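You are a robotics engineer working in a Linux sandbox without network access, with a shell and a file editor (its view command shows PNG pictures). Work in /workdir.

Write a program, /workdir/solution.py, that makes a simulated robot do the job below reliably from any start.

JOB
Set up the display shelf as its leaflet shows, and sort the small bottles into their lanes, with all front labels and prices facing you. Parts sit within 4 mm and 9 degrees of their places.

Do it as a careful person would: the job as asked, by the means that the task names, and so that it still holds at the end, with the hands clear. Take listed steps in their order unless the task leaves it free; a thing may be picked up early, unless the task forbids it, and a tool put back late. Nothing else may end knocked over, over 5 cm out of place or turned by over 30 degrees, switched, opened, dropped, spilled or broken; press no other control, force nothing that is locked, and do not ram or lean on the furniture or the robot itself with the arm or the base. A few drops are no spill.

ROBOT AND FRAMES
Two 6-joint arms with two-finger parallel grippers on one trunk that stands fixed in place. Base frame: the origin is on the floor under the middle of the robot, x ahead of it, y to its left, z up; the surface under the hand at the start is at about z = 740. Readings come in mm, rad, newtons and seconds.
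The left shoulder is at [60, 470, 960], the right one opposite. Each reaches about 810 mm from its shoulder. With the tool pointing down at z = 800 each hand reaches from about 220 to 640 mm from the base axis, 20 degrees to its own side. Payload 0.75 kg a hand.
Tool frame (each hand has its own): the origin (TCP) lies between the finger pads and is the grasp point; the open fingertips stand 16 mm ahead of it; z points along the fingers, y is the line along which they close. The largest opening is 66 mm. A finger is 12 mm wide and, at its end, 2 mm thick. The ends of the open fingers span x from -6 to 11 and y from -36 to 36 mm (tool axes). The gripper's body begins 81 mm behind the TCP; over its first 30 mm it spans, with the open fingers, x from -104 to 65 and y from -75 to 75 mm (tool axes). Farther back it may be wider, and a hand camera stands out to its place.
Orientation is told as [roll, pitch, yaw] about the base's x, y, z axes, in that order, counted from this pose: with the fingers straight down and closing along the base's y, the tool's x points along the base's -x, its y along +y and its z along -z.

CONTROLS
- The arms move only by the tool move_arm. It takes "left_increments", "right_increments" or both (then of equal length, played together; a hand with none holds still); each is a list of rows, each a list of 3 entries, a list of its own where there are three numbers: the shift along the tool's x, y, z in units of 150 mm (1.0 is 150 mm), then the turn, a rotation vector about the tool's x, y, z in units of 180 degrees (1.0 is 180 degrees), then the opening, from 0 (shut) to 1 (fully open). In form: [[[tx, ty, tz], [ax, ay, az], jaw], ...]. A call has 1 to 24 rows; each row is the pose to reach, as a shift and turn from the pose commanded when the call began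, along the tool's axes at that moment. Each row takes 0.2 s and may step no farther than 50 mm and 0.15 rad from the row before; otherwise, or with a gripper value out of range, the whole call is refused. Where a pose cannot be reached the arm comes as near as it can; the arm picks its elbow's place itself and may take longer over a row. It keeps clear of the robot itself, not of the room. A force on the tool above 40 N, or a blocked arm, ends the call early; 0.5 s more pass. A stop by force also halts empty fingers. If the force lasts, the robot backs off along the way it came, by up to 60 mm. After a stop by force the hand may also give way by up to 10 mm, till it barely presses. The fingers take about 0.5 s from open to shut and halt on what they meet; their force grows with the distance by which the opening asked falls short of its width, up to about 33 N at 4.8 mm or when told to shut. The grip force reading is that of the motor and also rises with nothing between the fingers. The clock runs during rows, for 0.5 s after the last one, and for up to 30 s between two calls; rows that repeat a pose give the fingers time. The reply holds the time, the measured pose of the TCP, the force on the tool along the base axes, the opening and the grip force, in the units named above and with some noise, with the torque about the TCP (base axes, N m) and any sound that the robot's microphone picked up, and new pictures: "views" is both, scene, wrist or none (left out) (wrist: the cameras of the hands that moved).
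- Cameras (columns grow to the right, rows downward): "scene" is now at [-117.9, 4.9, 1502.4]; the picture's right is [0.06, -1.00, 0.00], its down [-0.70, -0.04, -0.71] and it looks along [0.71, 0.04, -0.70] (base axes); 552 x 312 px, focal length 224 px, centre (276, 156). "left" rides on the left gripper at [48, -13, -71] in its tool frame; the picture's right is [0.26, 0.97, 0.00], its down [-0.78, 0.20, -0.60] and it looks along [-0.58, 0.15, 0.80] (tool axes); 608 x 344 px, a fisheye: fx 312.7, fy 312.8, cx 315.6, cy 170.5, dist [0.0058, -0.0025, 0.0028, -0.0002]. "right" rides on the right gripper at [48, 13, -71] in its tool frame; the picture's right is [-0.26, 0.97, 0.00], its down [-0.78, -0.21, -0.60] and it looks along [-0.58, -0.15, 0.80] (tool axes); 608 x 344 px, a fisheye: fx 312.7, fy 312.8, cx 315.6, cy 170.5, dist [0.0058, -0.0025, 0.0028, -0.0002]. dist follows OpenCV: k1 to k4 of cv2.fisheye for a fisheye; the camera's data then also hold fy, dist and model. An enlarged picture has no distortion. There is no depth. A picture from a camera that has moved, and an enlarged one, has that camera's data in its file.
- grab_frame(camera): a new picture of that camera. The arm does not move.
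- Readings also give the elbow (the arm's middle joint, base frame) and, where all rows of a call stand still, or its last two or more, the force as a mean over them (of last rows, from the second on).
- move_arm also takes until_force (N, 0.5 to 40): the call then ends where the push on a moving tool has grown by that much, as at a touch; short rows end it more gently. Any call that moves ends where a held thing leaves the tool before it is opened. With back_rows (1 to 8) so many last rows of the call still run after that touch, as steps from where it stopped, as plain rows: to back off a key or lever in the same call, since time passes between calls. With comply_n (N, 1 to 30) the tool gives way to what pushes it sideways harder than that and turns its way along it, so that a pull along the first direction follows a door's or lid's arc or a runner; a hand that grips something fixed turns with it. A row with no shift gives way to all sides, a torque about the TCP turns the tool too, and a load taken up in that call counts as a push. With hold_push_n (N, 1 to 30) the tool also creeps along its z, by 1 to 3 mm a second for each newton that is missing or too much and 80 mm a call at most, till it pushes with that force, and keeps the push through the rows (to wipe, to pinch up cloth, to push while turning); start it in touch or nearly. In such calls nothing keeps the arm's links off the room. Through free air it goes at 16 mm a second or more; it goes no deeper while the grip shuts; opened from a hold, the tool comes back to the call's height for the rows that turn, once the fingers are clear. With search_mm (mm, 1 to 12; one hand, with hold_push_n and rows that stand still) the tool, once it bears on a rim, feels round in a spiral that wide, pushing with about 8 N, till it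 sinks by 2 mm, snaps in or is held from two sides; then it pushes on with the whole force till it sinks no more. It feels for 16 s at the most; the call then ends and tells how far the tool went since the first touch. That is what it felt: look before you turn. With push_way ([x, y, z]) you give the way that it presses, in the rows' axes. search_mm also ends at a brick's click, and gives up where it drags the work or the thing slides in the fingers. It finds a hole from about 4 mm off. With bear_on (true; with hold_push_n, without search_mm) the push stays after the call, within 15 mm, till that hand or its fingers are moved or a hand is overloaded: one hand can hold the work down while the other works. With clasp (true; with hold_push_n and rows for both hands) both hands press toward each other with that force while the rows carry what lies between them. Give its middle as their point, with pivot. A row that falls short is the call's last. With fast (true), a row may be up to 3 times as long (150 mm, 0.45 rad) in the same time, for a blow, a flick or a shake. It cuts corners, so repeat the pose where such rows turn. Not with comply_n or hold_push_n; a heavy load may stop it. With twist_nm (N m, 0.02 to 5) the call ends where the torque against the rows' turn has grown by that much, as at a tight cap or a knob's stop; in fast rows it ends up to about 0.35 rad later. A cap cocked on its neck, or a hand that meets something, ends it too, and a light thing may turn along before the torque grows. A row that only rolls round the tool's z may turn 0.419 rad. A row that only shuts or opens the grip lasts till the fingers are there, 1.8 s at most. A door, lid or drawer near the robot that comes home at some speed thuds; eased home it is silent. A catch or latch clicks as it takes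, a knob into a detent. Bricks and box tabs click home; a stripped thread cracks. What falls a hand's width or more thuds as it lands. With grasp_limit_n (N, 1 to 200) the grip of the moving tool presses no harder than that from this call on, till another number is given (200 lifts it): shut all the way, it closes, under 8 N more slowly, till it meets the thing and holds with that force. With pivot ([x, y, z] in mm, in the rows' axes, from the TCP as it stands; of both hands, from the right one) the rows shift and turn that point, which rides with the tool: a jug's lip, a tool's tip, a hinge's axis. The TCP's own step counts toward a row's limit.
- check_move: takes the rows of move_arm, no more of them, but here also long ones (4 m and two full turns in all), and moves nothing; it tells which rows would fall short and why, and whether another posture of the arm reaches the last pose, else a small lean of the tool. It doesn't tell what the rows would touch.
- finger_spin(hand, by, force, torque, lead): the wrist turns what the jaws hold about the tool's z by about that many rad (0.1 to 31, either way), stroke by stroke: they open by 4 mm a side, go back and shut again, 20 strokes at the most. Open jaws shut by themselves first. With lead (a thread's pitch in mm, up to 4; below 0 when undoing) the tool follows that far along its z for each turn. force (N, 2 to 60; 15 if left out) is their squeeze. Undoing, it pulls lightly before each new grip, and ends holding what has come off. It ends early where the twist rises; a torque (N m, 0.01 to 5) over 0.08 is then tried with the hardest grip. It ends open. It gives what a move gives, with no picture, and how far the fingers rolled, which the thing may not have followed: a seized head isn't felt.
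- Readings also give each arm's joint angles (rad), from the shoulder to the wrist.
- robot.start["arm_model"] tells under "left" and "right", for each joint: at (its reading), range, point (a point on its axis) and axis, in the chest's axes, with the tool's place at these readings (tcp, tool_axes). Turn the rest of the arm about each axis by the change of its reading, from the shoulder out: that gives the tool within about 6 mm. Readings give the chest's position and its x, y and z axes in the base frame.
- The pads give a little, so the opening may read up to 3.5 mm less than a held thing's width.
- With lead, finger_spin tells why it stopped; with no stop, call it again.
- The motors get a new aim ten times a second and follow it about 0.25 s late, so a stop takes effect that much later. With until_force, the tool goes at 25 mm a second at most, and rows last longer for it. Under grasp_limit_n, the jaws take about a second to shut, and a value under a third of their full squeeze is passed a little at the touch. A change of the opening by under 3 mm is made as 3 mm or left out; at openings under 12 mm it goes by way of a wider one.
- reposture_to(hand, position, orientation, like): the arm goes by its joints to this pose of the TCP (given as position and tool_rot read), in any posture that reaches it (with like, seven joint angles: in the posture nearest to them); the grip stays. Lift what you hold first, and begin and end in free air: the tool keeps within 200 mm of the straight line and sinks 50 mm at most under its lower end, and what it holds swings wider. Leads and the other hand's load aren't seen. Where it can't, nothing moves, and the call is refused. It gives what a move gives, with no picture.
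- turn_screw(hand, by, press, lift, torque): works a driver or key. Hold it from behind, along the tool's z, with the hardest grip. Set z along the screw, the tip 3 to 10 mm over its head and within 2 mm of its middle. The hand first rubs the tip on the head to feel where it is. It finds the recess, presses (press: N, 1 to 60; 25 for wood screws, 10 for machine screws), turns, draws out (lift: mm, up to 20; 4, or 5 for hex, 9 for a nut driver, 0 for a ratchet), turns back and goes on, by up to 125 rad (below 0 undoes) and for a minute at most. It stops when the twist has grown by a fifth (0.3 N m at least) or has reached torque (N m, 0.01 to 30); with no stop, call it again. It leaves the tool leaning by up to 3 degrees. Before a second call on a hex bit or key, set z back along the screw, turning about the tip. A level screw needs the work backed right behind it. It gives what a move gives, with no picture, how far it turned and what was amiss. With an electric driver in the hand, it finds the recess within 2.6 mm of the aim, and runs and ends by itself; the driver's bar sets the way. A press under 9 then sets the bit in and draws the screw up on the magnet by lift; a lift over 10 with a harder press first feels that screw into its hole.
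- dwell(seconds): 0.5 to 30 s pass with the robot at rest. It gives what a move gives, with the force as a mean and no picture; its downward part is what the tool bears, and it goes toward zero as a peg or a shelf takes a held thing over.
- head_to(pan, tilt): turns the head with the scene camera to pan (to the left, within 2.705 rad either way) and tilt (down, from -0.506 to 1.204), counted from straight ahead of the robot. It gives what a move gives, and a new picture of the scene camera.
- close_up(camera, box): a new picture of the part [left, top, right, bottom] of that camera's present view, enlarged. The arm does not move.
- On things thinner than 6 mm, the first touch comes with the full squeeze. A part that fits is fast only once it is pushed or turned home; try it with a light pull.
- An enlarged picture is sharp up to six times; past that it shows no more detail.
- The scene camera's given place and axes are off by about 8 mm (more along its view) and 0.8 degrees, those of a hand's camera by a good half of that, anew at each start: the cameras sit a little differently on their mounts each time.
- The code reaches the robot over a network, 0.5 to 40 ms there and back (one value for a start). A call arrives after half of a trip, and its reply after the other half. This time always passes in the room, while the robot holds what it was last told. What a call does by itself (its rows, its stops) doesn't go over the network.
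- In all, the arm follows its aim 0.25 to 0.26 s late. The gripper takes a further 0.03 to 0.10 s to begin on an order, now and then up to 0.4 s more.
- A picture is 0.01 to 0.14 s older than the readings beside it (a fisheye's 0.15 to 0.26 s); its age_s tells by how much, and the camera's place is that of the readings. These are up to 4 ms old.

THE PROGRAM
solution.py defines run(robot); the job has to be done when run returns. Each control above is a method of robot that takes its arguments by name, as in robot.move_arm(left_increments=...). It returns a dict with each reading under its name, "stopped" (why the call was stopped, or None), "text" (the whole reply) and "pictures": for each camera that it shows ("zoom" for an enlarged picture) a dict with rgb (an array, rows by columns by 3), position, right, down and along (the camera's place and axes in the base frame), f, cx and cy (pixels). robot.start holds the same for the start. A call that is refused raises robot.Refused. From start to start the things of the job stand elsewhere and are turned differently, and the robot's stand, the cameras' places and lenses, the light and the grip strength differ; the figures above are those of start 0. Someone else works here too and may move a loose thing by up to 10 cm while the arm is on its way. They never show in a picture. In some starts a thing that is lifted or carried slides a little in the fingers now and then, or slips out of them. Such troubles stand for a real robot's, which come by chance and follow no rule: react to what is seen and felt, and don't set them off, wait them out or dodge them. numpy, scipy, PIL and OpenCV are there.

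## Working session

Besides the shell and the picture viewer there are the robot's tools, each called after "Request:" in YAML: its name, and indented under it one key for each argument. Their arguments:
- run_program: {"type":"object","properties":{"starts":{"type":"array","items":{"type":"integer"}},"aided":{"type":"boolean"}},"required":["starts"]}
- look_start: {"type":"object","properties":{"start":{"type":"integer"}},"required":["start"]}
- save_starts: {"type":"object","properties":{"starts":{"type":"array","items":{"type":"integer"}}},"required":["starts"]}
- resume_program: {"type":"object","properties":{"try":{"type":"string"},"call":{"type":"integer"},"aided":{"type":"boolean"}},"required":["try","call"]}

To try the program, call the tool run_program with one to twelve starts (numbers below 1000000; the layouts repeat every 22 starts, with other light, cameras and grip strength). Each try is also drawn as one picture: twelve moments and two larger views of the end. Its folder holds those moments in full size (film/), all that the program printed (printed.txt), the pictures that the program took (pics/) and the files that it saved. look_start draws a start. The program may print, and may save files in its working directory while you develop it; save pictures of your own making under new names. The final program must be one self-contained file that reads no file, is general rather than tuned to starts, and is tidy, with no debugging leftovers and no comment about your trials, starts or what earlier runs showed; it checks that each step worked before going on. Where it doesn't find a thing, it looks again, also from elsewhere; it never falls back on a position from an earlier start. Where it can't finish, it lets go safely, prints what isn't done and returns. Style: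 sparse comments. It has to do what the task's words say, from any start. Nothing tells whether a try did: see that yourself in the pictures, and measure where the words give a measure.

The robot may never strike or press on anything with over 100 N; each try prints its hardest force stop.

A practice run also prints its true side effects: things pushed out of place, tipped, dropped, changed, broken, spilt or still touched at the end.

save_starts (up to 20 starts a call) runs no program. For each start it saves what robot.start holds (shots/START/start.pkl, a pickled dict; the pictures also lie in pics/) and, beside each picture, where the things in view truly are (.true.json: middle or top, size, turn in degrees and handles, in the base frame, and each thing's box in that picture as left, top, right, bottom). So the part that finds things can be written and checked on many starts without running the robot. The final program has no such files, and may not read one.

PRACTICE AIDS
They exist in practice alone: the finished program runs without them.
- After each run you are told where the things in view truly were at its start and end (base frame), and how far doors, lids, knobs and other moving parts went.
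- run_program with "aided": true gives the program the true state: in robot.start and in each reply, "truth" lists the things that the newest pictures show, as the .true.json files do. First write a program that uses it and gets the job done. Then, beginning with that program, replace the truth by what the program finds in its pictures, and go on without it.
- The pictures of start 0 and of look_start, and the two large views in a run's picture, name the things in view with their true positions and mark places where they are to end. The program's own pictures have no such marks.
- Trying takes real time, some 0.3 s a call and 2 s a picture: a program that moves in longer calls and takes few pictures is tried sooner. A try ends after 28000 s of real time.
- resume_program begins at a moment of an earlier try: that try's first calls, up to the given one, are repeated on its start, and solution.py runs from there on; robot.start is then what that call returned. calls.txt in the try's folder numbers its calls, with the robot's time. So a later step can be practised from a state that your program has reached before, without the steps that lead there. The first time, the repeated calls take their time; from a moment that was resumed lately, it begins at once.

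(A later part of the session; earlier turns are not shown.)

```bash
cd /workdir; cat src/e_plan.py src/d_kin.py
```

```text
# ---------------------------------------------------------------- planning

@dataclass(eq=False)
class Seat:
    """Where a part can stand: in a holder, or on the table. Its approach is a list of offsets, far to near."""
    holder: Frame
    local: np.ndarray
    approach: list
    play: np.ndarray

    @property
    def T(self):
        return self.at((0, 0, 0))

    def at(self, offset):
        return (np.eye(4) if self.holder is None else self.holder.T) @ pose(*offset) @ self.local

    def turned(self, angle):
        return Seat(self.holder, self.local @ about("z", angle), self.approach, self.play)


class Relief:
    """The height of what stands on the table, for telling where a hand can be."""
    CELL, CORNER, SIZE = 2, np.array([100, -760]), np.array([420, 820])

    def __init__(self, things):
        points = np.vstack([apply(thing.T, thing.shape.skin) for thing in things] + [[0, 0, 0]])
        heights = np.full(self.SIZE, TABLE_Z, np.float32)
        np.maximum.at(heights, self.cells(points.T), np.float32(points[:, 2]))
        for box in PLATFORM.boxes:
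            rows, columns = self.cells(box.T)
            heights[rows.min():rows.max(), columns.min():columns.max()] = box[:, 2].max()
        self.grown = {0: cv2.morphologyEx(heights, cv2.MORPH_CLOSE, np.ones((5, 5)))}

    def cells(self, points):
        return tuple(((points[k] - self.CORNER[k]) / self.CELL).astype(int).clip(0, self.SIZE[k] - 1) for k in (0, 1))

    def clears(self, poses, points, margin):
        """For each pose, whether the points that it carries keep the margin."""
        if margin not in self.grown:
            disc = cv2.getStructuringElement(cv2.MORPH_ELLIPSE, 2 * [margin // self.CELL * 2 + 1])
            self.grown[margin] = cv2.dilate(self.grown[0], disc) + margin
        cloud = (np.float32(poses[:, :3, :3]) @ np.float32(points.T) + np.float32(poses[:, :3, 3:])).transpose(1, 0, 2)
        return (cloud[2] > self.grown[margin][self.cells(cloud)]).all(1)

    def admits(self, arm, poses, points, margin):
        """The same for a hand with its forearm, where the arm can take the pose at all."""
        q, room = arm.solve(poses)
        free = (room > 0) & self.clears(poses, points, margin)
        free[free] = self.clears(poses[free], PALM.skin, margin)
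        if free.any():
            fore = poses @ pose(z=-TOOL)
            fore[:, :3, :3] = swung(arm.chain.sense * q[:, 0], q[:, 1] + q[:, 2])
            free[free] = self.clears(fore[free] @ pose(z=-FOREARM), LINK.skin, margin)
        return free


def raised(T, heights):
    return np.array([pose(z=height) @ T for height in heights])


def roadmap(arm, start, goal, level):
    """Poses to pass by: round the start, and scattered along the way, toward the robot and above."""
    rng, ends = np.random.default_rng(2), arm.solve(np.array([start, goal]))[0]
    vias = [pose(*shift) @ start for shift in itertools.product((0, -30, -170), range(-110, 111, 22), (20, 50))]
    for share in rng.uniform(-0.1, 1.1, 120).clip(0, 1):
        via = arm.chain.forward(ends[0] + share * (ends[1] - ends[0]))[2]
        if level:
            via = about("z", yaw_of(via @ inv(goal))) @ goal
        via[:3, 3] = start[:3, 3] + share * (goal - start)[:3, 3] + rng.uniform((-240, -90, 10), (30, 90, 220))
        vias.append(via)
    return vias


def find_path(arm, start, goal, points, relief, margin, level=False):
    """Straight moves from above the start to above the goal, by a best-first search that checks its edges late."""
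    heights, back = np.arange(0, 226, 15), 0.35 * unit((arm.shoulder - start)[:2, 3])
    slanted = [pose(*back * height, height) @ start for height in heights[2:7]]
    nodes = np.vstack([raised(start, heights), raised(goal, heights), roadmap(arm, start, goal, level), slanted])
    rise, drop = np.full((2, len(nodes)), np.inf)
    rise[:len(heights)] = drop[len(heights):2 * len(heights)] = heights + 60 * (heights > 0)
    if arm.held:
        rise[-len(slanted):] = heights[2:7] + 800
    usable = relief.admits(arm, nodes, points, margin)
    nodes, rise, drop = nodes[usable], rise[usable], drop[usable]
    if np.isinf(rise.min(initial=np.inf) + drop.min(initial=np.inf)):
        return None
    q, (distance, angle) = arm.solve(nodes)[0], apart(nodes[:, None], nodes)
    length = distance + 130 * angle
    costs = np.where((np.abs(q[:, None] - q).max(2) < 3.6) & (angle < 3), length + 120, np.inf)
    ahead = np.minimum((length + 120 + drop).min(1), drop)
    edges, reached = np.where(np.eye(len(nodes)), rise + ahead, np.inf), {}
    for _ in range(1500):
        last, node = np.unravel_index(edges.argmin(), edges.shape)
        spent, edges[last, node] = edges[last, node] - ahead[node], np.inf
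        if np.isinf(spent):
            break
        poses = between(nodes[last], nodes[node], np.linspace(0, 1, int(length[last, node] / 12) + 3))
        if (relief.admits(arm, poses[2::5], points, margin).all() and relief.admits(arm, poses, points, margin).all()
                and np.abs(np.diff(arm.solve(poses)[0], axis=0)).max() < 0.3):
            reached[node] = reached.get(last, []) + [nodes[node]]
            if np.isfinite(drop[node]):
                return reached[node]
            halfway, room = arm.solve(between(nodes[node], nodes, np.full(len(nodes), 0.5)))
            smooth = (room > 0) & (np.abs(halfway - (q + q[node]) / 2).max(1) < 1.2)
            edges[node] = np.where(smooth, spent + costs[node] + ahead, np.inf)
            edges[:, list(reached)] = np.inf
    return None


def approach_opening(kind, grasp=np.eye(4)):
    return kind.thickness + (11 + 2 * round(abs(grasp[0, 3])) if kind.flat else 24)


def reach_costs(arm, leeway, T, grasps, heights):
    """What each grasp costs at a pose, by the room that it leaves the joints there and on the way up."""
    room = np.array([arm.solve(lifted @ grasps)[1] for lifted in raised(T, heights)])
    least = room[:2].min(0) + leeway
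    return np.where(least > 0.02, 0.1 / np.maximum(least, 0.02), np.inf) + 0.3 * (room < 0).sum(0)


def grasp_cost(arm, kind, T, grasp, relief, eye, held):
    """The extra cost of a tight spot and of hiding the part from an eye; infinite if the hand would touch."""
    opening = approach_opening(kind, grasp)
    closing = finger_shape(opening if kind.flat else kind.thickness + 8)
    own = kind.shape.distance(apply(grasp, np.vstack([PALM.skin, closing.skin]))).min()
    poses, fingers = raised(T @ grasp, (0, 20)), finger_shape(opening).skin
    for margin, cost in ((14, 0), (8, 0.4), (4, 1), (2, 2.5), (0, 5))[:5 if held else 4 * (own > 1.2)]:
        if relief.admits(arm, poses, fingers, margin).all():
            corners = apply(T, kind.shape.corners)
            sights = corners + unit(eye - corners) * np.arange(20, 330, 15)[:, None, None]
            hidden = PALM.distance(apply(inv(poses[0]), sights).reshape(-1, 3)).reshape(-1, 8).min(0) < 0
            return cost + 1.6 * hidden.mean()
    return np.inf


def carry_path(arm, kind, start, hold, seat, relief, margin):
    points = np.vstack([finger_shape(kind.thickness).skin, apply(inv(hold), kind.shape.skin)])
    return find_path(arm, start, seat.at(seat.approach[0]) @ hold, points, relief, margin, level=True)


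@dataclass
class Hop:
    """One hand's carry of a part to a seat."""
    part: Frame
    arm: Arm
    grasp: np.ndarray
    seat: Seat
    cost: float


def plan_hop(arms, part, goals, relays, relief, eye):
    """The first hop of the cheapest way to one of the goals, with up to two changes of grip on relay seats.

    A table holds the cost of each grasp of each arm at each place; an entry is checked once a best way uses it.
    A grasp costs more each time that it has been tried.
    """
    kind, seats, held = part.kind, [None] + goals + relays, [arm.held is part for arm in arms]
    present = [inv(part.local) if any(held) else kind.holds[0]]
    grasps, holds = np.vstack([kind.grasps, present]), np.vstack([kind.holds, present])
    places = [(part.T, grasps, (0, 30) if kind.flat else (0, 48))]
    places += [(seat.T, holds, (0, seat.approach[0][2])) for seat in seats[1:]]
    leeway = np.r_[0 * kind.costs, 0.02]
    costs = np.r_[kind.costs / 2, 0] + [[reach_costs(arm, leeway, *place) for arm in arms] for place in places]
    for side, arm in enumerate(arms):
        for distance, angle in (apart(part.T @ grasps, earlier) for earlier in arm.picks):
            costs[0, side] += 0.6 * ((distance < 30) & (angle < 25 * DEG))
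    if any(held):
        costs[0] = np.inf
    costs[0, :, -1] = np.where(held, 0, np.inf)
    costs, anew = costs.reshape(len(places), -1), np.tile(np.r_[0 * kind.costs, np.inf], len(arms))
    detours = np.array([apart(T, part.T)[0] + apart(T, goals[0].T)[0] for T, _, _ in places]) / 500
    checked, tried = np.isinf(costs) | (costs == 0), 0
    while tried < 25:
        holding, stages = [costs[0]], []
        for _ in range(3):
            stages.append((holding[-1] + costs).min(1) + detours + 4)
            holding.append((stages[-1][:, None] + costs)[1 + len(goals):].min(0, initial=np.inf) + anew)
        totals = np.array(stages)[:, 1:1 + len(goals)]
        if np.isinf(totals.min()):
            break
        last, place = np.add(np.unravel_index(totals.argmin(), totals.shape), (0, 1))
        used = []
        for stage in range(last, -1, -1):
            choice = (holding[stage] + costs[place]).argmin()
            used.append((place, choice))
            place = stage and (stages[stage - 1] + costs[:, choice])[1 + len(goals):].argmin() + 1 + len(goals)
            used.append((place, choice))
        place, choice = next((pair for pair in used[::-1] if not checked[pair]), used[-2])
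        side, k = divmod(choice, len(grasps))
        T, poses, _ = places[place]
        if not checked[place, choice]:
            same = choice - k + np.flatnonzero((poses == poses[k]).all((1, 2)))
            costs[place, same] += grasp_cost(arms[side], kind, T, poses[k], relief, eye, anew[choice] > 0)
            checked[place, same] = True
        elif carry_path(arms[side], kind, part.T @ grasps[k], holds[k], seats[place], relief, 8 if any(held) else 12):
            return Hop(part, arms[side], grasps[k], seats[place], totals.min())
        elif any(held):
            costs[place, choice], tried = np.inf, tried + 1
        else:
            costs[0, np.tile(apart(grasps, grasps[k])[1] < 20 * DEG, len(arms))] += 0.4
            costs[0, choice], tried = np.inf, tried + 1
    return None


# ---------------------------------------------------------------- arms

UPPER_ARM, FOREARM, TOOL, ELBOW_CRANK = 305.9, 300.0, 199.7, 0.1958
FULL_OPENING = 66.0


def swung(heading, pitch):
    """A stack of rotations: about y by the pitch, then about z by the heading."""
    a, b, c, d = np.cos(heading), np.sin(heading), np.cos(pitch), np.sin(pitch)
    return np.array([[a * c, -b, a * d], [b * c, a, b * d], [-d, 0 * d, c]]).transpose(2, 0, 1)


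class Chain:
    """One arm, from its shoulder: base turn, shoulder, elbow and a spherical wrist."""

    def __init__(self, model):
        self.sense = model["axis"][0][2]
        self.low, self.high = np.delete(model["range"], 2, axis=0).T + [[0.01], [-0.01]]
        self.low[2], self.low[4] = ELBOW_CRANK + 0.28, 0.15

    def forward(self, q):
        """The poses of the upper arm, the forearm and the tool, and each joint's screw."""
        upper = about("z", self.sense * q[0]) @ about("y", q[1] + ELBOW_CRANK)
        fore = upper @ pose(z=UPPER_ARM) @ about("y", q[2] - ELBOW_CRANK)
        wrist = fore @ pose(z=FOREARM) @ about("z", self.sense * q[3])
        tool = wrist @ about("y", q[4]) @ about("z", self.sense * q[5]) @ pose(z=TOOL)
        points = np.array([T[:3, 3] for T in (upper, upper, fore, wrist, wrist, wrist)])
        axes = np.array([(0, 0, self.sense), upper[:3, 1], upper[:3, 1],
                         self.sense * fore[:3, 2], wrist[:3, 1], self.sense * tool[:3, 2]])
        return upper, fore, tool, np.c_[np.cross(points, axes), axes]

    def inverse(self, tools):
        """Joint angles for a stack of poses, with the elbow up and the wrist bent down."""
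        x, y, z = (tools[:, :3, 3] - TOOL * tools[:, :3, 2]).T
        out, heading = np.hypot(x, y), np.arctan2(y, x)
        bend = np.arccos(((out ** 2 + z ** 2 - UPPER_ARM ** 2 - FOREARM ** 2) / (2 * UPPER_ARM * FOREARM)).clip(-1, 1))
        upper = np.arctan2(out, z) - np.arctan2(FOREARM * np.sin(bend), UPPER_ARM + FOREARM * np.cos(bend))
        M = swung(heading, upper + bend).transpose(0, 2, 1) @ tools[:, :3, :3]
        return np.c_[self.sense * heading, upper - ELBOW_CRANK, bend + ELBOW_CRANK,
                     self.sense * np.arctan2(M[:, 1, 2], M[:, 0, 2]), np.arccos(np.clip(M[:, 2, 2], -1, 1)),
                     self.sense * np.arctan2(M[:, 2, 1], -M[:, 2, 0])]


class JointErrors(Frame):
    """What each joint's true angle has over its reading: a zero error, and a give under the load."""

    def nudge(self, step):
        self.local = self.local + step.reshape(2, 6)


class Hand(Frame):
    """A gripper's true pose: the read joints, their errors, and a small rest that changes as it moves."""
    REST = spread(0.5, 0.5, 0.5, 0.14, 0.14, 0.14)

    def __init__(self, belief, chain, shoulder):
        self.chain, self.q, self.load, self.signs = chain, np.zeros(6), np.zeros(6), np.ones(6)
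        self.base = Frame(belief, shoulder, spread(5, 5, 3, 0.3, 0.3, 0.1))
        self.errors = JointErrors(belief, np.zeros((2, 6)), DEG * np.array([0.7, 0.7, 0.7, 2.2, 2.2, 2.2] + 6 * [0.15]))
        super().__init__(belief, np.eye(4), self.REST)

    @property
    def offsets(self):
        return self.errors.local[0] * self.signs + self.errors.local[1] * self.load

    @property
    def T(self):
        return self.base.T @ self.chain.forward(self.q + self.offsets)[2] @ self.local

    def jacobian(self):
        J = super().jacobian() + self.base.jacobian()
        screws = adjoint(self.base.T) @ self.chain.forward(self.q + self.offsets)[3].T
        J[:, self.errors.span] = np.c_[screws * self.signs, screws * self.load]
        return J

    def follow(self, q, load):
        kept = np.exp(-0.02 - 2 * np.abs(q - self.q).max())
        self.q, self.load, self.local = q, load, between(np.eye(4), self.local, [kept])[0]
        self.belief.cov[self.span] *= kept
        self.belief.cov[:, self.span] *= kept
        self.loosen(self.REST * np.sqrt(1 - kept ** 2))


def camera_pose(picture):
    axes = np.array([picture["right"], picture["down"], picture["along"]]).T
    return pose(*picture["position"], turn=Rotation.from_matrix(axes).as_rotvec())


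class Arm:
    """Moves a hand's true pose along straight lines, making up for the soft joints' sag and friction."""
    # For each joint, the command less the reading: a bias, by the way it last turned, and for a N m of load.
    LAG = np.array([[0, -14, -5, 0, -1, 0], [3, 12, 8, 3, 4, 3], [-7, -7, -7, -30, -55, -55]]).T / 1000
    LAG_SPREAD = np.array([6 * [5], 6 * [3], [4, 4, 4, 20, 35, 35]]).T / 1000

    def __init__(self, robot, side, belief):
        start, model = robot.start, robot.start["arm_model"][side]
        self.robot, self.side, self.chain = robot, side, Chain(model)
        self.shoulder = pose(*np.add(model["point"][1], np.round(start["chest position"])))
        self.hand = Hand(belief, self.chain, self.shoulder)
        self.held, self.picks, self.width, self.opening = None, [], np.inf, FULL_OPENING
        self.read(start)
        self.command = self.reading
        self.camera = Frame(belief, inv(self.reading) @ camera_pose(start["pictures"][side]),
                            spread(3, 3, 6, 0.35, 0.35, 0.35), self.hand, name=side)
        self.rest = pose(250, np.sign(self.shoulder[1, 3]) * 540, 1080) @ DOWN
        self.lag, self.lag_cov = self.LAG.copy(), np.array([np.diag(sigma ** 2) for sigma in self.LAG_SPREAD])
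        self.way = np.zeros(6)

    def read(self, reply):
        turn = Rotation.from_euler("xyz", reply[self.side + "_tool_rot"]).as_rotvec()
        self.reading = pose(*reply[self.side + "_position"], turn=turn) @ DOWN
        if abs(reply[self.side + "_grip_width"] - self.width) > 0.05:
            self.width = reply[self.side + "_grip_width"]
            self.hand.shape = finger_shape(self.width)
        q = self.chain.inverse((inv(self.shoulder) @ self.reading)[None])[0]
        self.hand.follow(q, self.load(q))
        self.hand.signs[4] = np.copysign(1, reply[self.side + "_joint angles"][5])

    def load(self, q):
        """The held thing's torque on each joint, in N m."""
        if self.held is None:
            return np.zeros(6)
        _, _, tool, screws = self.chain.forward(q)
        weight = np.array([0, 0, -0.00981 * self.held.kind.mass])
        middle = apply(tool @ self.held.local, (0, 0, 0.42 * self.held.shape.high[2]))
        return screws @ np.r_[weight, np.cross(middle, weight)]

    def bodies(self):
        upper, fore, _, _ = self.chain.forward(self.hand.q)
        return [(PALM, self.hand.T), (LINK, self.shoulder @ upper), (LINK, self.shoulder @ fore)]

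    def solve(self, poses):
        """The joint readings for these true poses, and the least room that they leave to a joint's limit."""
        q = self.chain.inverse(inv(self.hand.base.T) @ poses @ inv(self.hand.local)) - self.hand.offsets
        return q, (np.minimum(q - self.chain.low, self.chain.high - q) * (1, 1, 0.4, 1, 1, 1)).min(1)

    def call(self, name, **arguments):
        try:
            reply = getattr(self.robot, name)(**arguments)
        except self.robot.Refused as refusal:
            raise Trouble(f"the {self.side} arm refused a move: {refusal}") from None
        self.read(reply)
        if reply["stopped"] or "out of reach" in reply["text"]:
            self.command = self.holding(self.hand.q)
            if name == "move_arm":
                self.anchor()
            raise Trouble(f"the {self.side} arm stopped: {reply['stopped'] or 'out of reach'}")

    def send(self, commands):
        rows, last = [], self.command
        for command in commands:
            distance, angle = apart(last, command)
            count = int(max(distance / 48, angle / 0.145)) + 1
            rows, last = rows + list(between(last, command, np.arange(1, count + 1) / count)), command
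        for first in range(0, len(rows), 24):
            steps = inv(self.command) @ rows[first:first + 24]
            increments = [[(step[:3, 3] / 150).tolist(), (turn_of(step) / np.pi).tolist(), self.opening / FULL_OPENING]
                          for step in steps]
            self.call("move_arm", **{self.side + "_increments": increments})
            self.command = rows[first:first + 24][-1]

    def go(self, goal, pace=1.0, free=True):
        """One eased straight move. A move in free air also teaches how far each joint trails its command."""
        start, before = self.hand.T, self.hand.q
        distance, angle = apart(start, goal)
        span = max(distance / 38 / pace, angle / 0.125 / pace, np.abs(self.solve(goal[None])[0] - before).max() / 0.14)
        if span > 19 and distance + 130 * angle > 30:
            self.go(between(start, goal, [0.5])[0], pace, free)
            return self.go(goal, pace, free)
        count = int(np.ceil(span + 3 if span > 3 else 2 * np.sqrt(3 * span))) + 1
        speeds = np.minimum(np.minimum(np.arange(count) + 0.7, np.arange(count)[::-1] + 0.1), 3)
        path, room = self.solve(between(start, goal, np.cumsum(speeds) / speeds.sum()))
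        if room[-1] < -0.046:
            raise Trouble(f"the {self.side} arm cannot reach its aim")
        commands = []
        for q, step in zip(path, np.diff(path, axis=0, prepend=[before])):
            self.way = np.clip(self.way + step / 0.001, -1, 1)
            commands.append(self.holding(q))
        self.send(commands)
        if free:
            self.learn(path[-1].clip(self.chain.low, self.chain.high) - self.hand.q, np.abs(path[-1] - before).max())

    def holding(self, q):
        """The command under which the joints come to rest at these readings."""
        aim = q + self.lag[:, 0] + self.lag[:, 1] * self.way + self.lag[:, 2] * self.load(q)
        return self.shoulder @ self.chain.forward(np.clip(aim, self.chain.low, self.chain.high))[2]

    def learn(self, miss, travel):
        self.lag_cov += np.diag([0.0012 ** 2 + 0.003 ** 2 * min(travel, 1), 0.0003 ** 2, 0.0003 ** 2])
        row = np.c_[np.ones(6), self.way, self.load(self.hand.q)]
        cross = np.einsum("jab,jb->ja", self.lag_cov, row)
        gain = cross / ((cross * row).sum(1, keepdims=True) + 0.003 ** 2)
        self.lag += gain * np.clip(miss, -0.02, 0.02)[:, None]
        self.lag = self.lag.clip(self.LAG - 3 * self.LAG_SPREAD, self.LAG + 3 * self.LAG_SPREAD)
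        self.lag_cov -= gain[:, :, None] * cross[:, None]

    def grip(self, opening):
        self.opening = float(opening)
        self.send([self.command])

    def squeeze(self, kind):
        """Grips with full force and tells whether a part is there. The fingers do not snap shut if it slips out."""
        self.grip(max(kind.thickness - 6, 0))
        return self.opening + 0.8 < self.width < kind.thickness + 5

    def anchor(self):
        """Commands the present pose outright, so that the increments count from a known pose again."""
        aim = self.holding(self.hand.q)
        self.call("reposture_to", hand=self.side, position=aim[:3, 3].tolist(),
                  orientation=Rotation.from_matrix((aim @ DOWN)[:3, :3]).as_euler("xyz").tolist(),
                  like=np.insert(self.hand.q, 2, 0).tolist())
        self.command = aim
```

```bash
cd /workdir; cat src/b_models.py
```

```text
# ---------------------------------------------------------------- models of the things
# A thing's own axes: origin under its middle, front toward -x, y to the left, z up.
# The shelf's origin lies on the table under the middle of the guard's slot.

WOOD, CARD, SLATE, WHITE = (150, 116, 86), (146, 112, 80), (84, 92, 106), (228, 224, 222)
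GREY, GLASS, RED, BLACK, INK = (150, 150, 152), (196, 200, 206), (196, 44, 42), (4, 4, 4), (70, 70, 76)
TEAL, AMBER, MINT, SOOT = (20, 120, 130), (225, 150, 20), (180, 220, 200), (62, 70, 64)
CREAM, STEEL, PURPLE, GREEN, BROWN = (240, 212, 175), (80, 92, 94), (135, 80, 190), (105, 130, 55), (85, 62, 48)

LANE, DECK, STAND_FLOOR, TRAY_FLOOR, SLOT_DEPTH = 78.0, 16.6, 8.1, 4.0, 12.0
LANES = LANE * np.array([1.5, 0.5, -0.5, -1.5])
TICKET_X, DIVIDER_X, BOTTLE_XS = -25.0, 86.8, (134.7, 86.8, 38.9)
PADS = np.array([3.6, 0, 7])  # the middle of the finger pads, in the tool's axes
DOWN = about("y", np.pi)


def pocket(x, y, width, length, floor, colour):
    """A slot along y with a lead-in; width and length are halves of its inside."""
    top, wall, bevel = floor + SLOT_DEPTH - 0.1, 3.15, 1.25
    return moved(paired("x", block(width, width + wall, -length - wall, length + wall, floor, top, colour,
                                   (bevel, 0, 0, 0, 3)))
                 + paired("y", block(-width, width, length, length + wall, floor, top, colour, (0, 0, bevel, 0, 3))),
                 x, y)


def shelf_shape():
    lofts = [block(-34.6, 173.3, -167.4, 167.4, 1.1, DECK, SLATE),
             block(168.1, 171.6, -154.1, 154.1, DECK, 51.1, SLATE)]
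    lofts += paired("y", block(9.2, 171.6, 154.1, 157.8, DECK, 51.1, SLATE),
                    block(-2.5, 2.5, 162.0, 166.2, DECK, 42.5, WHITE, (0, 0, 1.85, 0, 3)),
                    *paired("x", block(2.5, 9.1, 154.0, 166.2, DECK, 42.5, WHITE, (1.85, 0, 0, 0, 3))))
    lofts += paired("x", block(2.5, 5.65, -154.0, 154.0, DECK, 24.5, WHITE, (1.4, 0, 0, 0, 2.5)))
    for y in LANES:
        lofts += pocket(TICKET_X, y, 2.45, 32.55, DECK, WHITE)
        right, left = (-154.1 if y < -LANE else y - 36.55), (154.1 if y > LANE else y + 36.55)
        bevel = (0, 0, 1.4 * (y > -LANE), 1.4 * (y < LANE), 2.5)
        lofts += [block(x0, x1, right, left, DECK, 28.5, WHITE, bevel) for x0, x1 in ((6.1, 15.1), (158.8, 168.1))]
    return Shape(*lofts)


def stand_shape(depth, width, kinds, slots):
    lofts = [block(-depth, depth, -width, width, 0, STAND_FLOOR, GREY)]
    for x, y in slots:
        lofts += pocket(x, y, 3.0, kinds[0].shape.high[1] + 1, STAND_FLOOR, GREY)
    return Shape(*lofts, slack=0.3)


def tray_shape(depth=81.0, width=134.0, height=24.0):
    return Shape(block(-depth, depth, -width, width, 0, TRAY_FLOOR, CARD),
                 *paired("x", block(depth - 3, depth, -width, width, 0, height, CARD)),
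                 *paired("y", block(-depth, depth, width - 3, width, 0, height, CARD)), slack=1.0)


def leaflet_shape():
    """The page with its plan of the lanes and its top row of drawings."""
    drawing = [[(x, y, z) for y, z in ((196, 208), (174, 240), (104, 224), (122, 194))] for x in (-0.2, 0)]
    lofts = [block(0, 2, -210, 210, 0, 297, WHITE), block(-0.2, 0, -155, -46, 12, 80, INK), (drawing, INK)]
    for y in (-100, -200.5, -301):
        lofts += moved([(drawing, GREY)], 0, y)
    return Shape(*((apply(LEAFLET_PAGE, rings), colour) for rings, colour in lofts), slack=1.5)


def slab(length, height, low_radius, top_radius, colour):
    outline = []
    for k, radius in enumerate((low_radius, low_radius, top_radius, top_radius)):
        y, z = (length / 2 - radius) * (1, -1, -1, 1)[k], (radius, height - radius)[k > 1]
        for angle in -np.pi / 2 * (k + np.linspace(0, 1, 2 + int(radius ** 0.6))):
            outline.append((y + radius * np.cos(angle), z + radius * np.sin(angle)))
    return [[(x, y, z) for y, z in outline] for x in (-2, 2)], colour


def turned(colour, *sections):
    """A loft through sections: (z, radius) or (z, half depth, half width, y of the middle, squareness)."""
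    angles = np.arange(20) * np.pi / 10
    rings = []
    for z, depth, *rest in sections:
        width, middle, power = rest or (depth, 0, 2)
        x, y = np.cos(angles), np.sin(angles)
        size = (np.abs(x) ** power + np.abs(y) ** power) ** (-1 / power)
        rings.append(np.c_[depth * x * size, middle + width * y * size, np.full(len(x), z)])
    return rings, colour


@functools.lru_cache(maxsize=64)
def finger_shape(opening):
    y = opening / 2
    tip, waist = rect(-1.4, 8.7, y - 0.1, y + 0.9, 15.8), rect(-16.0, 17.05, y + 3.9, y + 20.05, -26.05)
    root = [waist, rect(-27, 32, y + 6, y + 26, -44), rect(-29, 34, y + 7, y + 30, -54),
            rect(-22, 28, y + 7, y + 30, -76)]
    return Shape(*paired("y", ([tip, waist], BLACK), (root, None)))


PALM = Shape(block(-24, 26, -78, 78, -102, -74), block(-36, 36, -36, 36, -225, -102), block(36, 66, -28, 28, -100, -66),
             ([rect(-116, -58, -24, 24, -102), rect(-116, -30, -24, 24, -124), rect(-80, -30, -24, 24, -148)], None))
LINK = Shape(block(-45, 45, -40, 40, -35, 335))
PLATFORM = Shape(block(-200, 194, -760, 760, TABLE_Z, 832), *paired("y", block(-10, 130, 400, 540, 832, 940)))
SHELF, TRAY = shelf_shape(), tray_shape()
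LEAFLET_PAGE = pose(z=6) @ about("y", 28.5 * DEG)
PLAN_LANES, PLAN_ROWS = (-62.5, -88, -113.5, -139), (36, 51.5, 67)
LEAFLET = leaflet_shape()


@dataclass(eq=False)
class Kind:
    """A sort of part: how it looks, the hand's poses for taking it, and the holds that these end in."""
    name: str
    shape: Shape
    grasps: np.ndarray
    holds: np.ndarray
    costs: np.ndarray
    thickness: float
    mass: float
    reversible: bool = False
    cap: np.ndarray = None
    origin: tuple = (0, 0)

    @property
    def flat(self):
        return self.cap is None

    @property
    def round(self):
        return abs(self.shape.high[0] - self.shape.high[1]) < 1


def plate(name, outline, mass, offsets, depths, most_lean=12, reversible=False):
    """Plates are pinched from the top edge. A hand that leans out of their plane first tips them in their slot."""
    shape, grasps, holds, costs = Shape(outline, slack=0.25, shading=0.6), [], [], []
    leans = [(lean, pose(z=6) @ about("y", np.clip(lean, -9, 9) * DEG) @ pose(z=-6), lean - np.clip(lean, -9, 9))
             for lean in range(-most_lean, most_lean + 1, 3)]
    for offset, depth, tilt, spin in itertools.product(offsets, depths, range(-70, 71, 10), (-90, 90)):
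        spot = pose(0, offset, shape.high[2] - depth)
        tool = about("x", tilt * DEG) @ about("z", spin * DEG) @ DOWN @ pose(*-PADS)
        for lean, tipped, rest in leans:
            grasps.append(tipped @ spot @ about("y", rest * DEG) @ tool)
            holds.append(spot @ tool)
            costs.append(norm([offset / 70, tilt / 55, lean / 8]) ** 2 + abs(lean) / 8 + (max(depths) - depth) / 6)
    return Kind(name, shape, np.array(grasps), np.array(holds), np.array(costs), 4.0, mass, reversible)


def bottle(name, origin, cap, thickness, lofts, labels, lettering, spins=range(0, 360, 15)):
    """Bottles are held by the cap, with the tool spun round it and tilted. The origin is told from the middle."""
    turns = np.array(list(itertools.product(spins, (-35, -20, 0, 15, 28, 38, 46, 54, 62, 70))))
    grasps = pose(*cap) @ [about("z", spin) @ about("y", -tilt) for spin, tilt in turns * DEG] @ DOWN @ pose(*-PADS)
    shape = Shape(*lofts, labels=labels, lettering=lettering, slack=0.4, shading=0.3)
    return Kind(name, shape, grasps, grasps, (turns[:, 1] / 50) ** 2, thickness, 0.22, False, np.array(cap), origin)


DIVIDER = plate("divider", slab(160, 55, 2, 14.5, RED), 0.04, (-50, -25, 0, 25, 50), (12, 24), reversible=True)
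GUARD = plate("front guard", slab(322, 40, 0.5, 0.5, GLASS), 0.06, range(-140, 141, 28), (10, 15), 24, reversible=True)
TICKETS = [plate(name + " ticket", slab(64, 46, 0.5, 0.5, colour), 0.015, (-18, 0, 18), (11, 18))
           for name, colour in (("toilet cleaner", (35, 115, 120)), ("bathroom cleaner", (205, 140, 40)),
                                ("bleach", (150, 205, 155)), ("floor cleaner", (225, 212, 188)))]
STANDS = {"divider stand": (44.8, 95.3, [DIVIDER] * 3, [(-34, 0), (0, 0), (34, 0)]),
          "ticket stand": (44.6, 94.9, TICKETS, list(itertools.product((-24, 24), (-48, 48)))),
          "guard stand": (25.0, 174.4, [GUARD], [(0, 0)])}
```

```bash
cd /workdir; cat src/b_products.py | cut -c1-130; cat src/c_wide.py
```

```text
BOTTLES = [
    bottle(
        "toilet cleaner", (-1.0, -0.5), (0, 8.8, 140), 24,
        [turned(TEAL, (0, 16.1, 25.4, 0, 3.5), (5, 18.3, 28, 0, 3.5), (50, 18.7, 29.2, 0, 3.5),
                (93, 18.9, 28.8, 0, 3.5), (116, 15.6, 19.6, 11.1, 2.6), (130, 12.3, 14.3, 14.1, 2.3),
                (134.6, 9, 9, 9.6, 2)),
         turned(CREAM, (134.6, 12.2, 12.2, 8.8, 2), (145, 12, 12, 8.8, 2), (153, 8.3, 8.9, 7.6, 2),
                (168, 4, 4.6, -8, 2))],
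        [(-41, 52, 22.5, 89, (215, 190, 145)), (131, 229, 10.5, 87, (215, 190, 145))], [],
        spins=[a + b for a in (90, 270) for b in range(-45, 46, 15)]),
    bottle(
        "bathroom cleaner", (-1.2, -0.3), (0, 0, 158), 28,
        [turned(AMBER, (0, 15.6, 27.6, 0, 3.7), (5, 18.5, 29.3, 0, 3.7), (31.7, 16.5, 27.2, 0, 3.7),
                (112.8, 17, 26.8, 0, 3.7), (122.9, 18.5, 28.5, 0, 3.7), (136, 18.1, 28, 0, 3.7),
                (143, 17.3, 20, 0, 2.6), (147.7, 13)),
         turned(STEEL, (147.7, 14.7), (170, 13))],
        [(-56, 56, 25, 85, SOOT), (-56, 56, 85, 115, (185, 210, 180)), (127, 233, 26, 109, SOOT)],
        [(-45, 45, 64, 79, (120, 125, 120)), (139, 221, 33, 50, (190, 185, 180))]),
    bottle(
        "bleach", (-0.2, 0), (0, 0, 174), 25.5,
        [turned(MINT, (0, 20.2), (5, 23.1), (79.5, 23.1), (97.1, 17.8), (109.4, 17.7), (120.8, 23.5), (142.6, 23.2),
                (152, 19.2), (163.6, 11.2)),
         turned(PURPLE, (163.6, 12.8), (186, 12.8))],
        [(0, 360, 21.5, 73, BROWN)],
        [(-38, 38, 52.5, 60, (165, 150, 135)), (-24, 24, 27, 31.5, (100, 110, 85)), (61, 116, 39, 65, (215, 210, 200)),
         (68, 109, 45.5, 61, (135, 130, 125)), (133, 176, 28, 67, (112, 94, 80)), (182, 218, 28, 67, (112, 94, 80)),
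         (241, 286, 29, 66, (112, 94, 80))]),
    bottle(
        "floor cleaner", (-0.5, 0.3), (0, 3.8, 161), 23.5,
        [turned(WHITE, (0, 14.2, 25.9, 0, 4.7), (7, 20.2, 31.5, 0, 4.7), (126, 20.3, 32.5, 0, 4.7),
                (141, 18.2, 26.8, 1.8, 4.7), (148, 14.6, 14.7, 3.5, 2), (152.2, 9.7, 9.7, 3.8, 2)),
         turned(GREEN, (152.2, 12, 12, 3.8, 2), (171, 12, 12, 3.8, 2))],
        [(-52, 23, 82.5, 108, (105, 125, 65))],
        [(29, 52, 47, 108, (125, 122, 115)), (128, 151, 47, 108, (125, 122, 115))])]
STOCK = [DIVIDER] * 3 + [GUARD] + TICKETS + BOTTLES * 3


# ---------------------------------------------------------------- finding things anywhere on the table

def likeness(rgb, colour, leeway=1.0):
    wanted = log_colour(np.asarray(colour, np.float32))
    miss = log_colour(rgb) - wanted
    tint = miss.std(-1) / (0.045 + 0.3 * wanted.std(-1))
    return np.exp(-0.5 * (tint ** 2 + (miss.mean(-1) / 0.4) ** 2) / leeway ** 2)


def balanced(rgb):
    """The picture as it would be with the table in its usual colour."""
    sample, gain = rgb[::4, ::4].reshape(-1, 3), np.ones(3)
    for leeway in (0.6, 0.5, 0.4, 0.4, 0.4):
        gain = WOOD / np.average(sample + 1, axis=0, weights=likeness(sample * gain, WOOD, leeway) + 1e-9)
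    return (rgb * gain.clip(0.55, 1.8)).astype(np.float32)


def detect(shot, shape, rests, most):
    """Places on the table where the picture has the edges of a shape in one of its resting poses, best first."""
    eye, stress = shot.camera.T, np.float32(np.eye(3) - 0.2)
    ray = eye[:3, :3] @ np.r_[(shot.size / 2 - shot.centre) / shot.f, 1]
    middle = (eye[:3, 3] + ray * (TABLE_Z - eye[2, 3]) / min(ray[2], -0.3)).clip((350, -250, 0), (520, 370, 0))
    grid = np.mgrid[160:860:5, -650:800:5, 0:1].reshape(3, -1).T
    grid = grid[shot.inside(shot.pixels(apply(inv(eye), grid + (0, 0, TABLE_Z))))]
    width = 3 * shot.f / norm(eye[:3, 3] - middle - (0, 0, TABLE_Z))
    tone, found = cv2.GaussianBlur(log_colour(shot.rgb) @ stress, (0, 0), width / 2), []
    for rest in rests:
        body = [(shape, pose(*middle) @ rest)]
        outline = Outline(shot, body, body, gap=2.0, most=200)
        if len(outline.points) < 14 or not len(grid):
            continue
        change, places = np.float32(outline.expected(width, slice(None))[0] @ stress), grid
        change /= norm(change, axis=1, keepdims=True) + 0.1
        for count, kept in ((14, 6000), (45, 500), (200, 100)):
            pixels = shot.pixels(outline.points[:count, None] + (places - middle) @ eye[:3, :3]).astype(np.float32)
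            side = np.float32(outline.normals[:count, None] * width)
            step = shot.colours(pixels + side, tone) - shot.colours(pixels - side, tone)
            strength = np.sqrt(step ** 2 @ np.ones(3, np.float32) + 0.02)
            scores = ((step @ change[:count, :, None])[..., 0] / strength).mean(0)
            order = np.argsort(-scores)[:kept]
            places = places[order]
        found += [(score, pose(*place) @ rest) for score, place in zip(scores[order], places)]
    chosen = []
    for score, T in sorted(found, key=lambda entry: -entry[0]):
        if len(chosen) < most and all(norm(T[:2, 3] - other[:2, 3]) > 25 for _, other in chosen):
            chosen.append((score, T))
    return chosen
```

```bash
cd /workdir; cat src/a_geom.py | sed -n 1,260p
```

```text
"""Sets up the display shelf: dividers, front guard, price tickets, then the bottles lane by lane.

Solid models of all things are fitted to the edges in enlarged pictures. The fits feed one joint
estimate of the things, the cameras and the arms' errors, on which every move is planned and checked.
Units are mm and rad; poses are 4 x 4 matrices.
"""
import functools
import itertools
import time
from dataclasses import dataclass

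import cv2
import numpy as np
from scipy.ndimage import distance_transform_edt
from scipy.optimize import linear_sum_assignment
from scipy.spatial.transform import Rotation

DEG = np.pi / 180
TABLE_Z = 740.0
inv = np.linalg.inv
norm = np.linalg.norm


class Trouble(Exception):
    """A step did not work."""


# ---------------------------------------------------------------- poses

def pose(x=0.0, y=0.0, z=0.0, turn=(0.0, 0.0, 0.0)):
    T = np.eye(4)
    T[:3, :3] = cv2.Rodrigues(np.array(turn, float))[0]
    T[:3, 3] = x, y, z
    return T


def about(axis, angle):
    return pose(turn=np.eye(3)["xyz".index(axis)] * angle)


def twist(d):
    return pose(*d[:3], turn=d[3:])


def turn_of(T):
    return Rotation.from_matrix(T[..., :3, :3]).as_rotvec()


def yaw_of(T):
    return np.arctan2(T[..., 1, 0] - T[..., 0, 1], T[..., 0, 0] + T[..., 1, 1])


def apply(T, points):
    return np.asarray(points) @ T[:3, :3].T + T[:3, 3]


def unit(v):
    return v / np.maximum(norm(v, axis=-1, keepdims=True), 1e-9)


def adjoint(T):
    A = np.zeros((6, 6))
    A[:3, :3] = A[3:, 3:] = T[:3, :3]
    A[:3, 3:] = np.cross(T[:3, 3], T[:3, :3], axis=0)
    return A


def between(A, B, shares):
    poses, shares = np.tile(A, (len(shares), 1, 1)), np.c_[shares]
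    poses[:, :3, :3] = A[:3, :3] @ Rotation.from_rotvec(shares * turn_of(inv(A) @ B)).as_matrix()
    poses[:, :3, 3] += shares * (B - A)[..., :3, 3]
    return poses


def apart(A, B):
    """The distance and the angle between poses."""
    cosine = ((A[..., :3, :3] * B[..., :3, :3]).sum((-1, -2)) - 1) / 2
    return norm(A[..., :3, 3] - B[..., :3, 3], axis=-1), np.arccos(np.clip(cosine, -1, 1))


# ---------------------------------------------------------------- joint estimate

class Belief:
    """An error-state Kalman filter over a tree of frames."""

    def __init__(self):
        self.cov = np.zeros((0, 0))
        self.frames = []

    def add(self, frame, sigma):
        first = len(self.cov)
        self.cov = np.pad(self.cov, (0, len(sigma)))
        self.cov[first:, first:] = np.diag(np.square(sigma))
        self.frames.append(frame)
        return slice(first, len(self.cov))

    def save(self):
        return self.cov.copy(), [(frame, frame.local, frame.parent) for frame in self.frames]

    def restore(self, saved):
        self.cov, self.frames = saved[0].copy(), [frame for frame, _, _ in saved[1]]
        for frame, local, parent in saved[1]:
            frame.local, frame.parent = local, parent

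    def shift(self, step):
        for frame in self.frames:
            frame.nudge(step[frame.span])

    def basis(self, rows):
        """The state's directions, of unit prior variance, that these rows can tell apart."""
        cross = self.cov @ rows.T
        values, vectors = np.linalg.eigh(rows @ cross)
        keep = values > 1e-6
        return cross @ vectors[:, keep] / np.sqrt(values[keep])

    def observe(self, rows, misses, sigma):
        cross = self.cov @ rows.T
        gain = cross @ inv(rows @ cross + np.diag(np.square(sigma)))
        self.cov -= gain @ cross.T
        self.cov = (self.cov + self.cov.T) / 2
        self.shift(gain @ misses)


def spread(x, y, z, roll, pitch, yaw):
    """Standard deviations of a pose, from mm and degrees."""
    return np.array([x, y, z, roll * DEG, pitch * DEG, yaw * DEG])


class Frame:
    """An uncertain pose, relative to a parent frame or to the room."""

    def __init__(self, belief, local, sigma, parent=None, shape=None, name=""):
        self.belief, self.local, self.parent, self.shape, self.name = belief, local, parent, shape, name
        self.span = belief.add(self, sigma)

    @property
    def T(self):
        return self.local if self.parent is None else self.parent.T @ self.local

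    def jacobian(self):
        J = np.zeros((6, len(self.belief.cov))) if self.parent is None else self.parent.jacobian()
        J[:, self.span] += adjoint(self.T)
        return J

    def nudge(self, step):
        self.local = self.local @ twist(step)

    def loosen(self, sigma, centre=np.eye(4)):
        A = adjoint(centre)
        self.belief.cov[self.span, self.span] += A @ np.diag(np.square(sigma)) @ A.T

    def reset(self, local, sigma, parent=None):
        self.local, self.parent = local, parent
        self.belief.cov[self.span] = self.belief.cov[:, self.span] = 0
        self.loosen(sigma)

    def spin(self, angle):
        A, cov = adjoint(about("z", -angle)), self.belief.cov
        self.local = self.local @ about("z", angle)
        cov[self.span] = A @ cov[self.span]
        cov[:, self.span] = cov[:, self.span] @ A.T

    def rows_against(self, other):
        """How this frame's pose, relative to another and in its own axes, follows from the state."""
        return adjoint(inv(self.T)) @ (self.jacobian() - (0 if other is None else other.jacobian()))

    def pin(self, other, local, sigma):
        """Takes in that this frame stands at a pose relative to another, as a slot or a floor makes it."""
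        miss = inv(self.T) @ (local if other is None else other.T @ local)
        self.belief.observe(self.rows_against(other), np.r_[miss[:3, 3], turn_of(miss)], sigma)


# ---------------------------------------------------------------- solids

class Shape:
    """Convex solids and their edges, lofted through stacks of polygons: (rings, colour) pairs.

    A loft without a colour is a rough one: it only hides what lies behind it. Labels have crisp edges and
    lettering has none; both are (from, to: degrees round from the front, low, high, colour). Slack is how
    far the real edges may be off, and shading how far the log brightness of its faces may.
    """

    def __init__(self, *lofts, labels=(), lettering=(), slack=0.15, shading=0.0):
        self.lofts, self.solids, self.patches = lofts, [], [*labels, *lettering]
        self.slack, self.shading = slack, shading
        edges, painted, boxes = [], [], []
        for rings, colour in lofts:
            rings = np.array(rings, float)
            ahead, mid = np.roll(rings, -1, 1), rings.mean(1)
            lid = unit(np.cross(rings - mid[:, None], ahead - mid[:, None]).sum(1))
            sense = np.sign(lid[0] @ (mid[-1] - mid[0]))
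            lid *= sense
            side = sense * unit(np.cross(ahead[1:] - rings[:-1], rings[1:] - ahead[:-1]))
            for k, normals in enumerate(side):
                corners = rings[k:k + 2].reshape(-1, 3)
                normals = np.vstack([normals, -lid[k], lid[k + 1]])
                self.solids.append((normals, (corners @ normals.T).max(0), colour))
                boxes.append(list(itertools.product(*zip(corners.min(0), corners.max(0)))))
            ends = np.ones_like(side[:1])
            faces = np.vstack([-lid[0] * ends, side, lid[-1] * ends])
            edges.append(np.vstack([np.stack([rings, ahead, faces[:-1], faces[1:]], 2),
                                    np.stack([rings[:-1], rings[1:], side, np.roll(side, 1, 1)], 2)]).reshape(-1, 4, 3))
            painted += [colour is not None] * len(edges[-1])
        edges = np.vstack(edges)
        self.boxes = np.array(boxes)
        self.low, self.high = self.boxes.min((0, 1)), self.boxes.max((0, 1))
        self.corners = np.array(list(itertools.product(*zip(self.low, self.high))))
        most = max(len(offsets) for _, offsets, _ in self.solids)
        self.planes = np.stack([np.resize(np.c_[solid[:2]], (most, 4)) for solid in self.solids], 1)
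        self.edges = np.vstack([edges[painted]] + [self.border(*label[:4]) for label in labels])
        self.creases = (self.edges[:, 2] * self.edges[:, 3]).sum(1) < 0.6
        self.creases[sum(painted):] = True

    def skin(self):
        """Points all over the surface."""
        points = []
        for rings, colour in self.lofts:
            rings, gap = np.array(rings, float), 14 if colour is None else 8
            rings = np.vstack([0 * rings[:1] + rings[0].mean(0), rings, 0 * rings[:1] + rings[-1].mean(0)])
            for lower, upper in zip(rings, rings[1:]):
                band = np.linspace(lower, upper, int(norm(upper - lower, axis=1).max() / gap) + 2).transpose(1, 0, 2)
                points += [np.linspace(a, b, int(norm(b - a, axis=1).max() / gap) + 1, endpoint=False).reshape(-1, 3)
                           for a, b in zip(band, np.roll(band, -1, 0))]
        return np.unique(np.vstack(points).round(), axis=0)

    def border(self, first, last, low, high):
        bearings = np.linspace(first, last, (last - first) // 15 + 2) * DEG
        out = np.c_[-np.cos(bearings), -np.sin(bearings), 0 * bearings]
        out, hubs = np.vstack([out, out[::-1]]), np.repeat([(0, 0, low), (0, 0, high)], len(out), 0)
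        probes = hubs + np.arange(0.1, 40, 0.2)[:, None, None] * out
        points = hubs + out * 0.2 * (self.distance(probes.reshape(-1, 3)) < 0).reshape(-1, len(out), 1).sum(0)
        return np.stack([points, np.roll(points, -1, 0), out, out], 1)

    def printed(self, points, ground):
        """The colours at points of the surface."""
        colours, bearing = np.tile(np.float32(ground), (len(points), 1)), np.arctan2(-points[:, 1], -points[:, 0]) / DEG
        for first, last, low, high, ink in self.patches:
            colours[((bearing - first) % 360 < last - first) & (points[:, 2] > low) & (points[:, 2] < high)] = ink
        return colours

    def distance(self, points):
        """How far the points are from the surface, at the least."""
        planes = self.planes.astype(np.float32)
        return (planes[..., :3] @ points.T.astype(np.float32) - planes[..., 3:]).max(0).min(0)


def rect(x0, x1, y0, y1, z):
    return [(x0, y0, z), (x1, y0, z), (x1, y1, z), (x0, y1, z)]


def block(x0, x1, y0, y1, z0, z1, colour=None, bevel=None):
    """A box; bevel gives the top's insets on its four sides and the height of the slope."""
    if bevel is None:
        return [rect(x0, x1, y0, y1, z0), rect(x0, x1, y0, y1, z1)], colour
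    a, b, c, d, height = bevel
    return [rect(x0, x1, y0, y1, z0), rect(x0, x1, y0, y1, z1 - height),
            rect(x0 + a, x1 - b, y0 + c, y1 - d, z1)], colour
```

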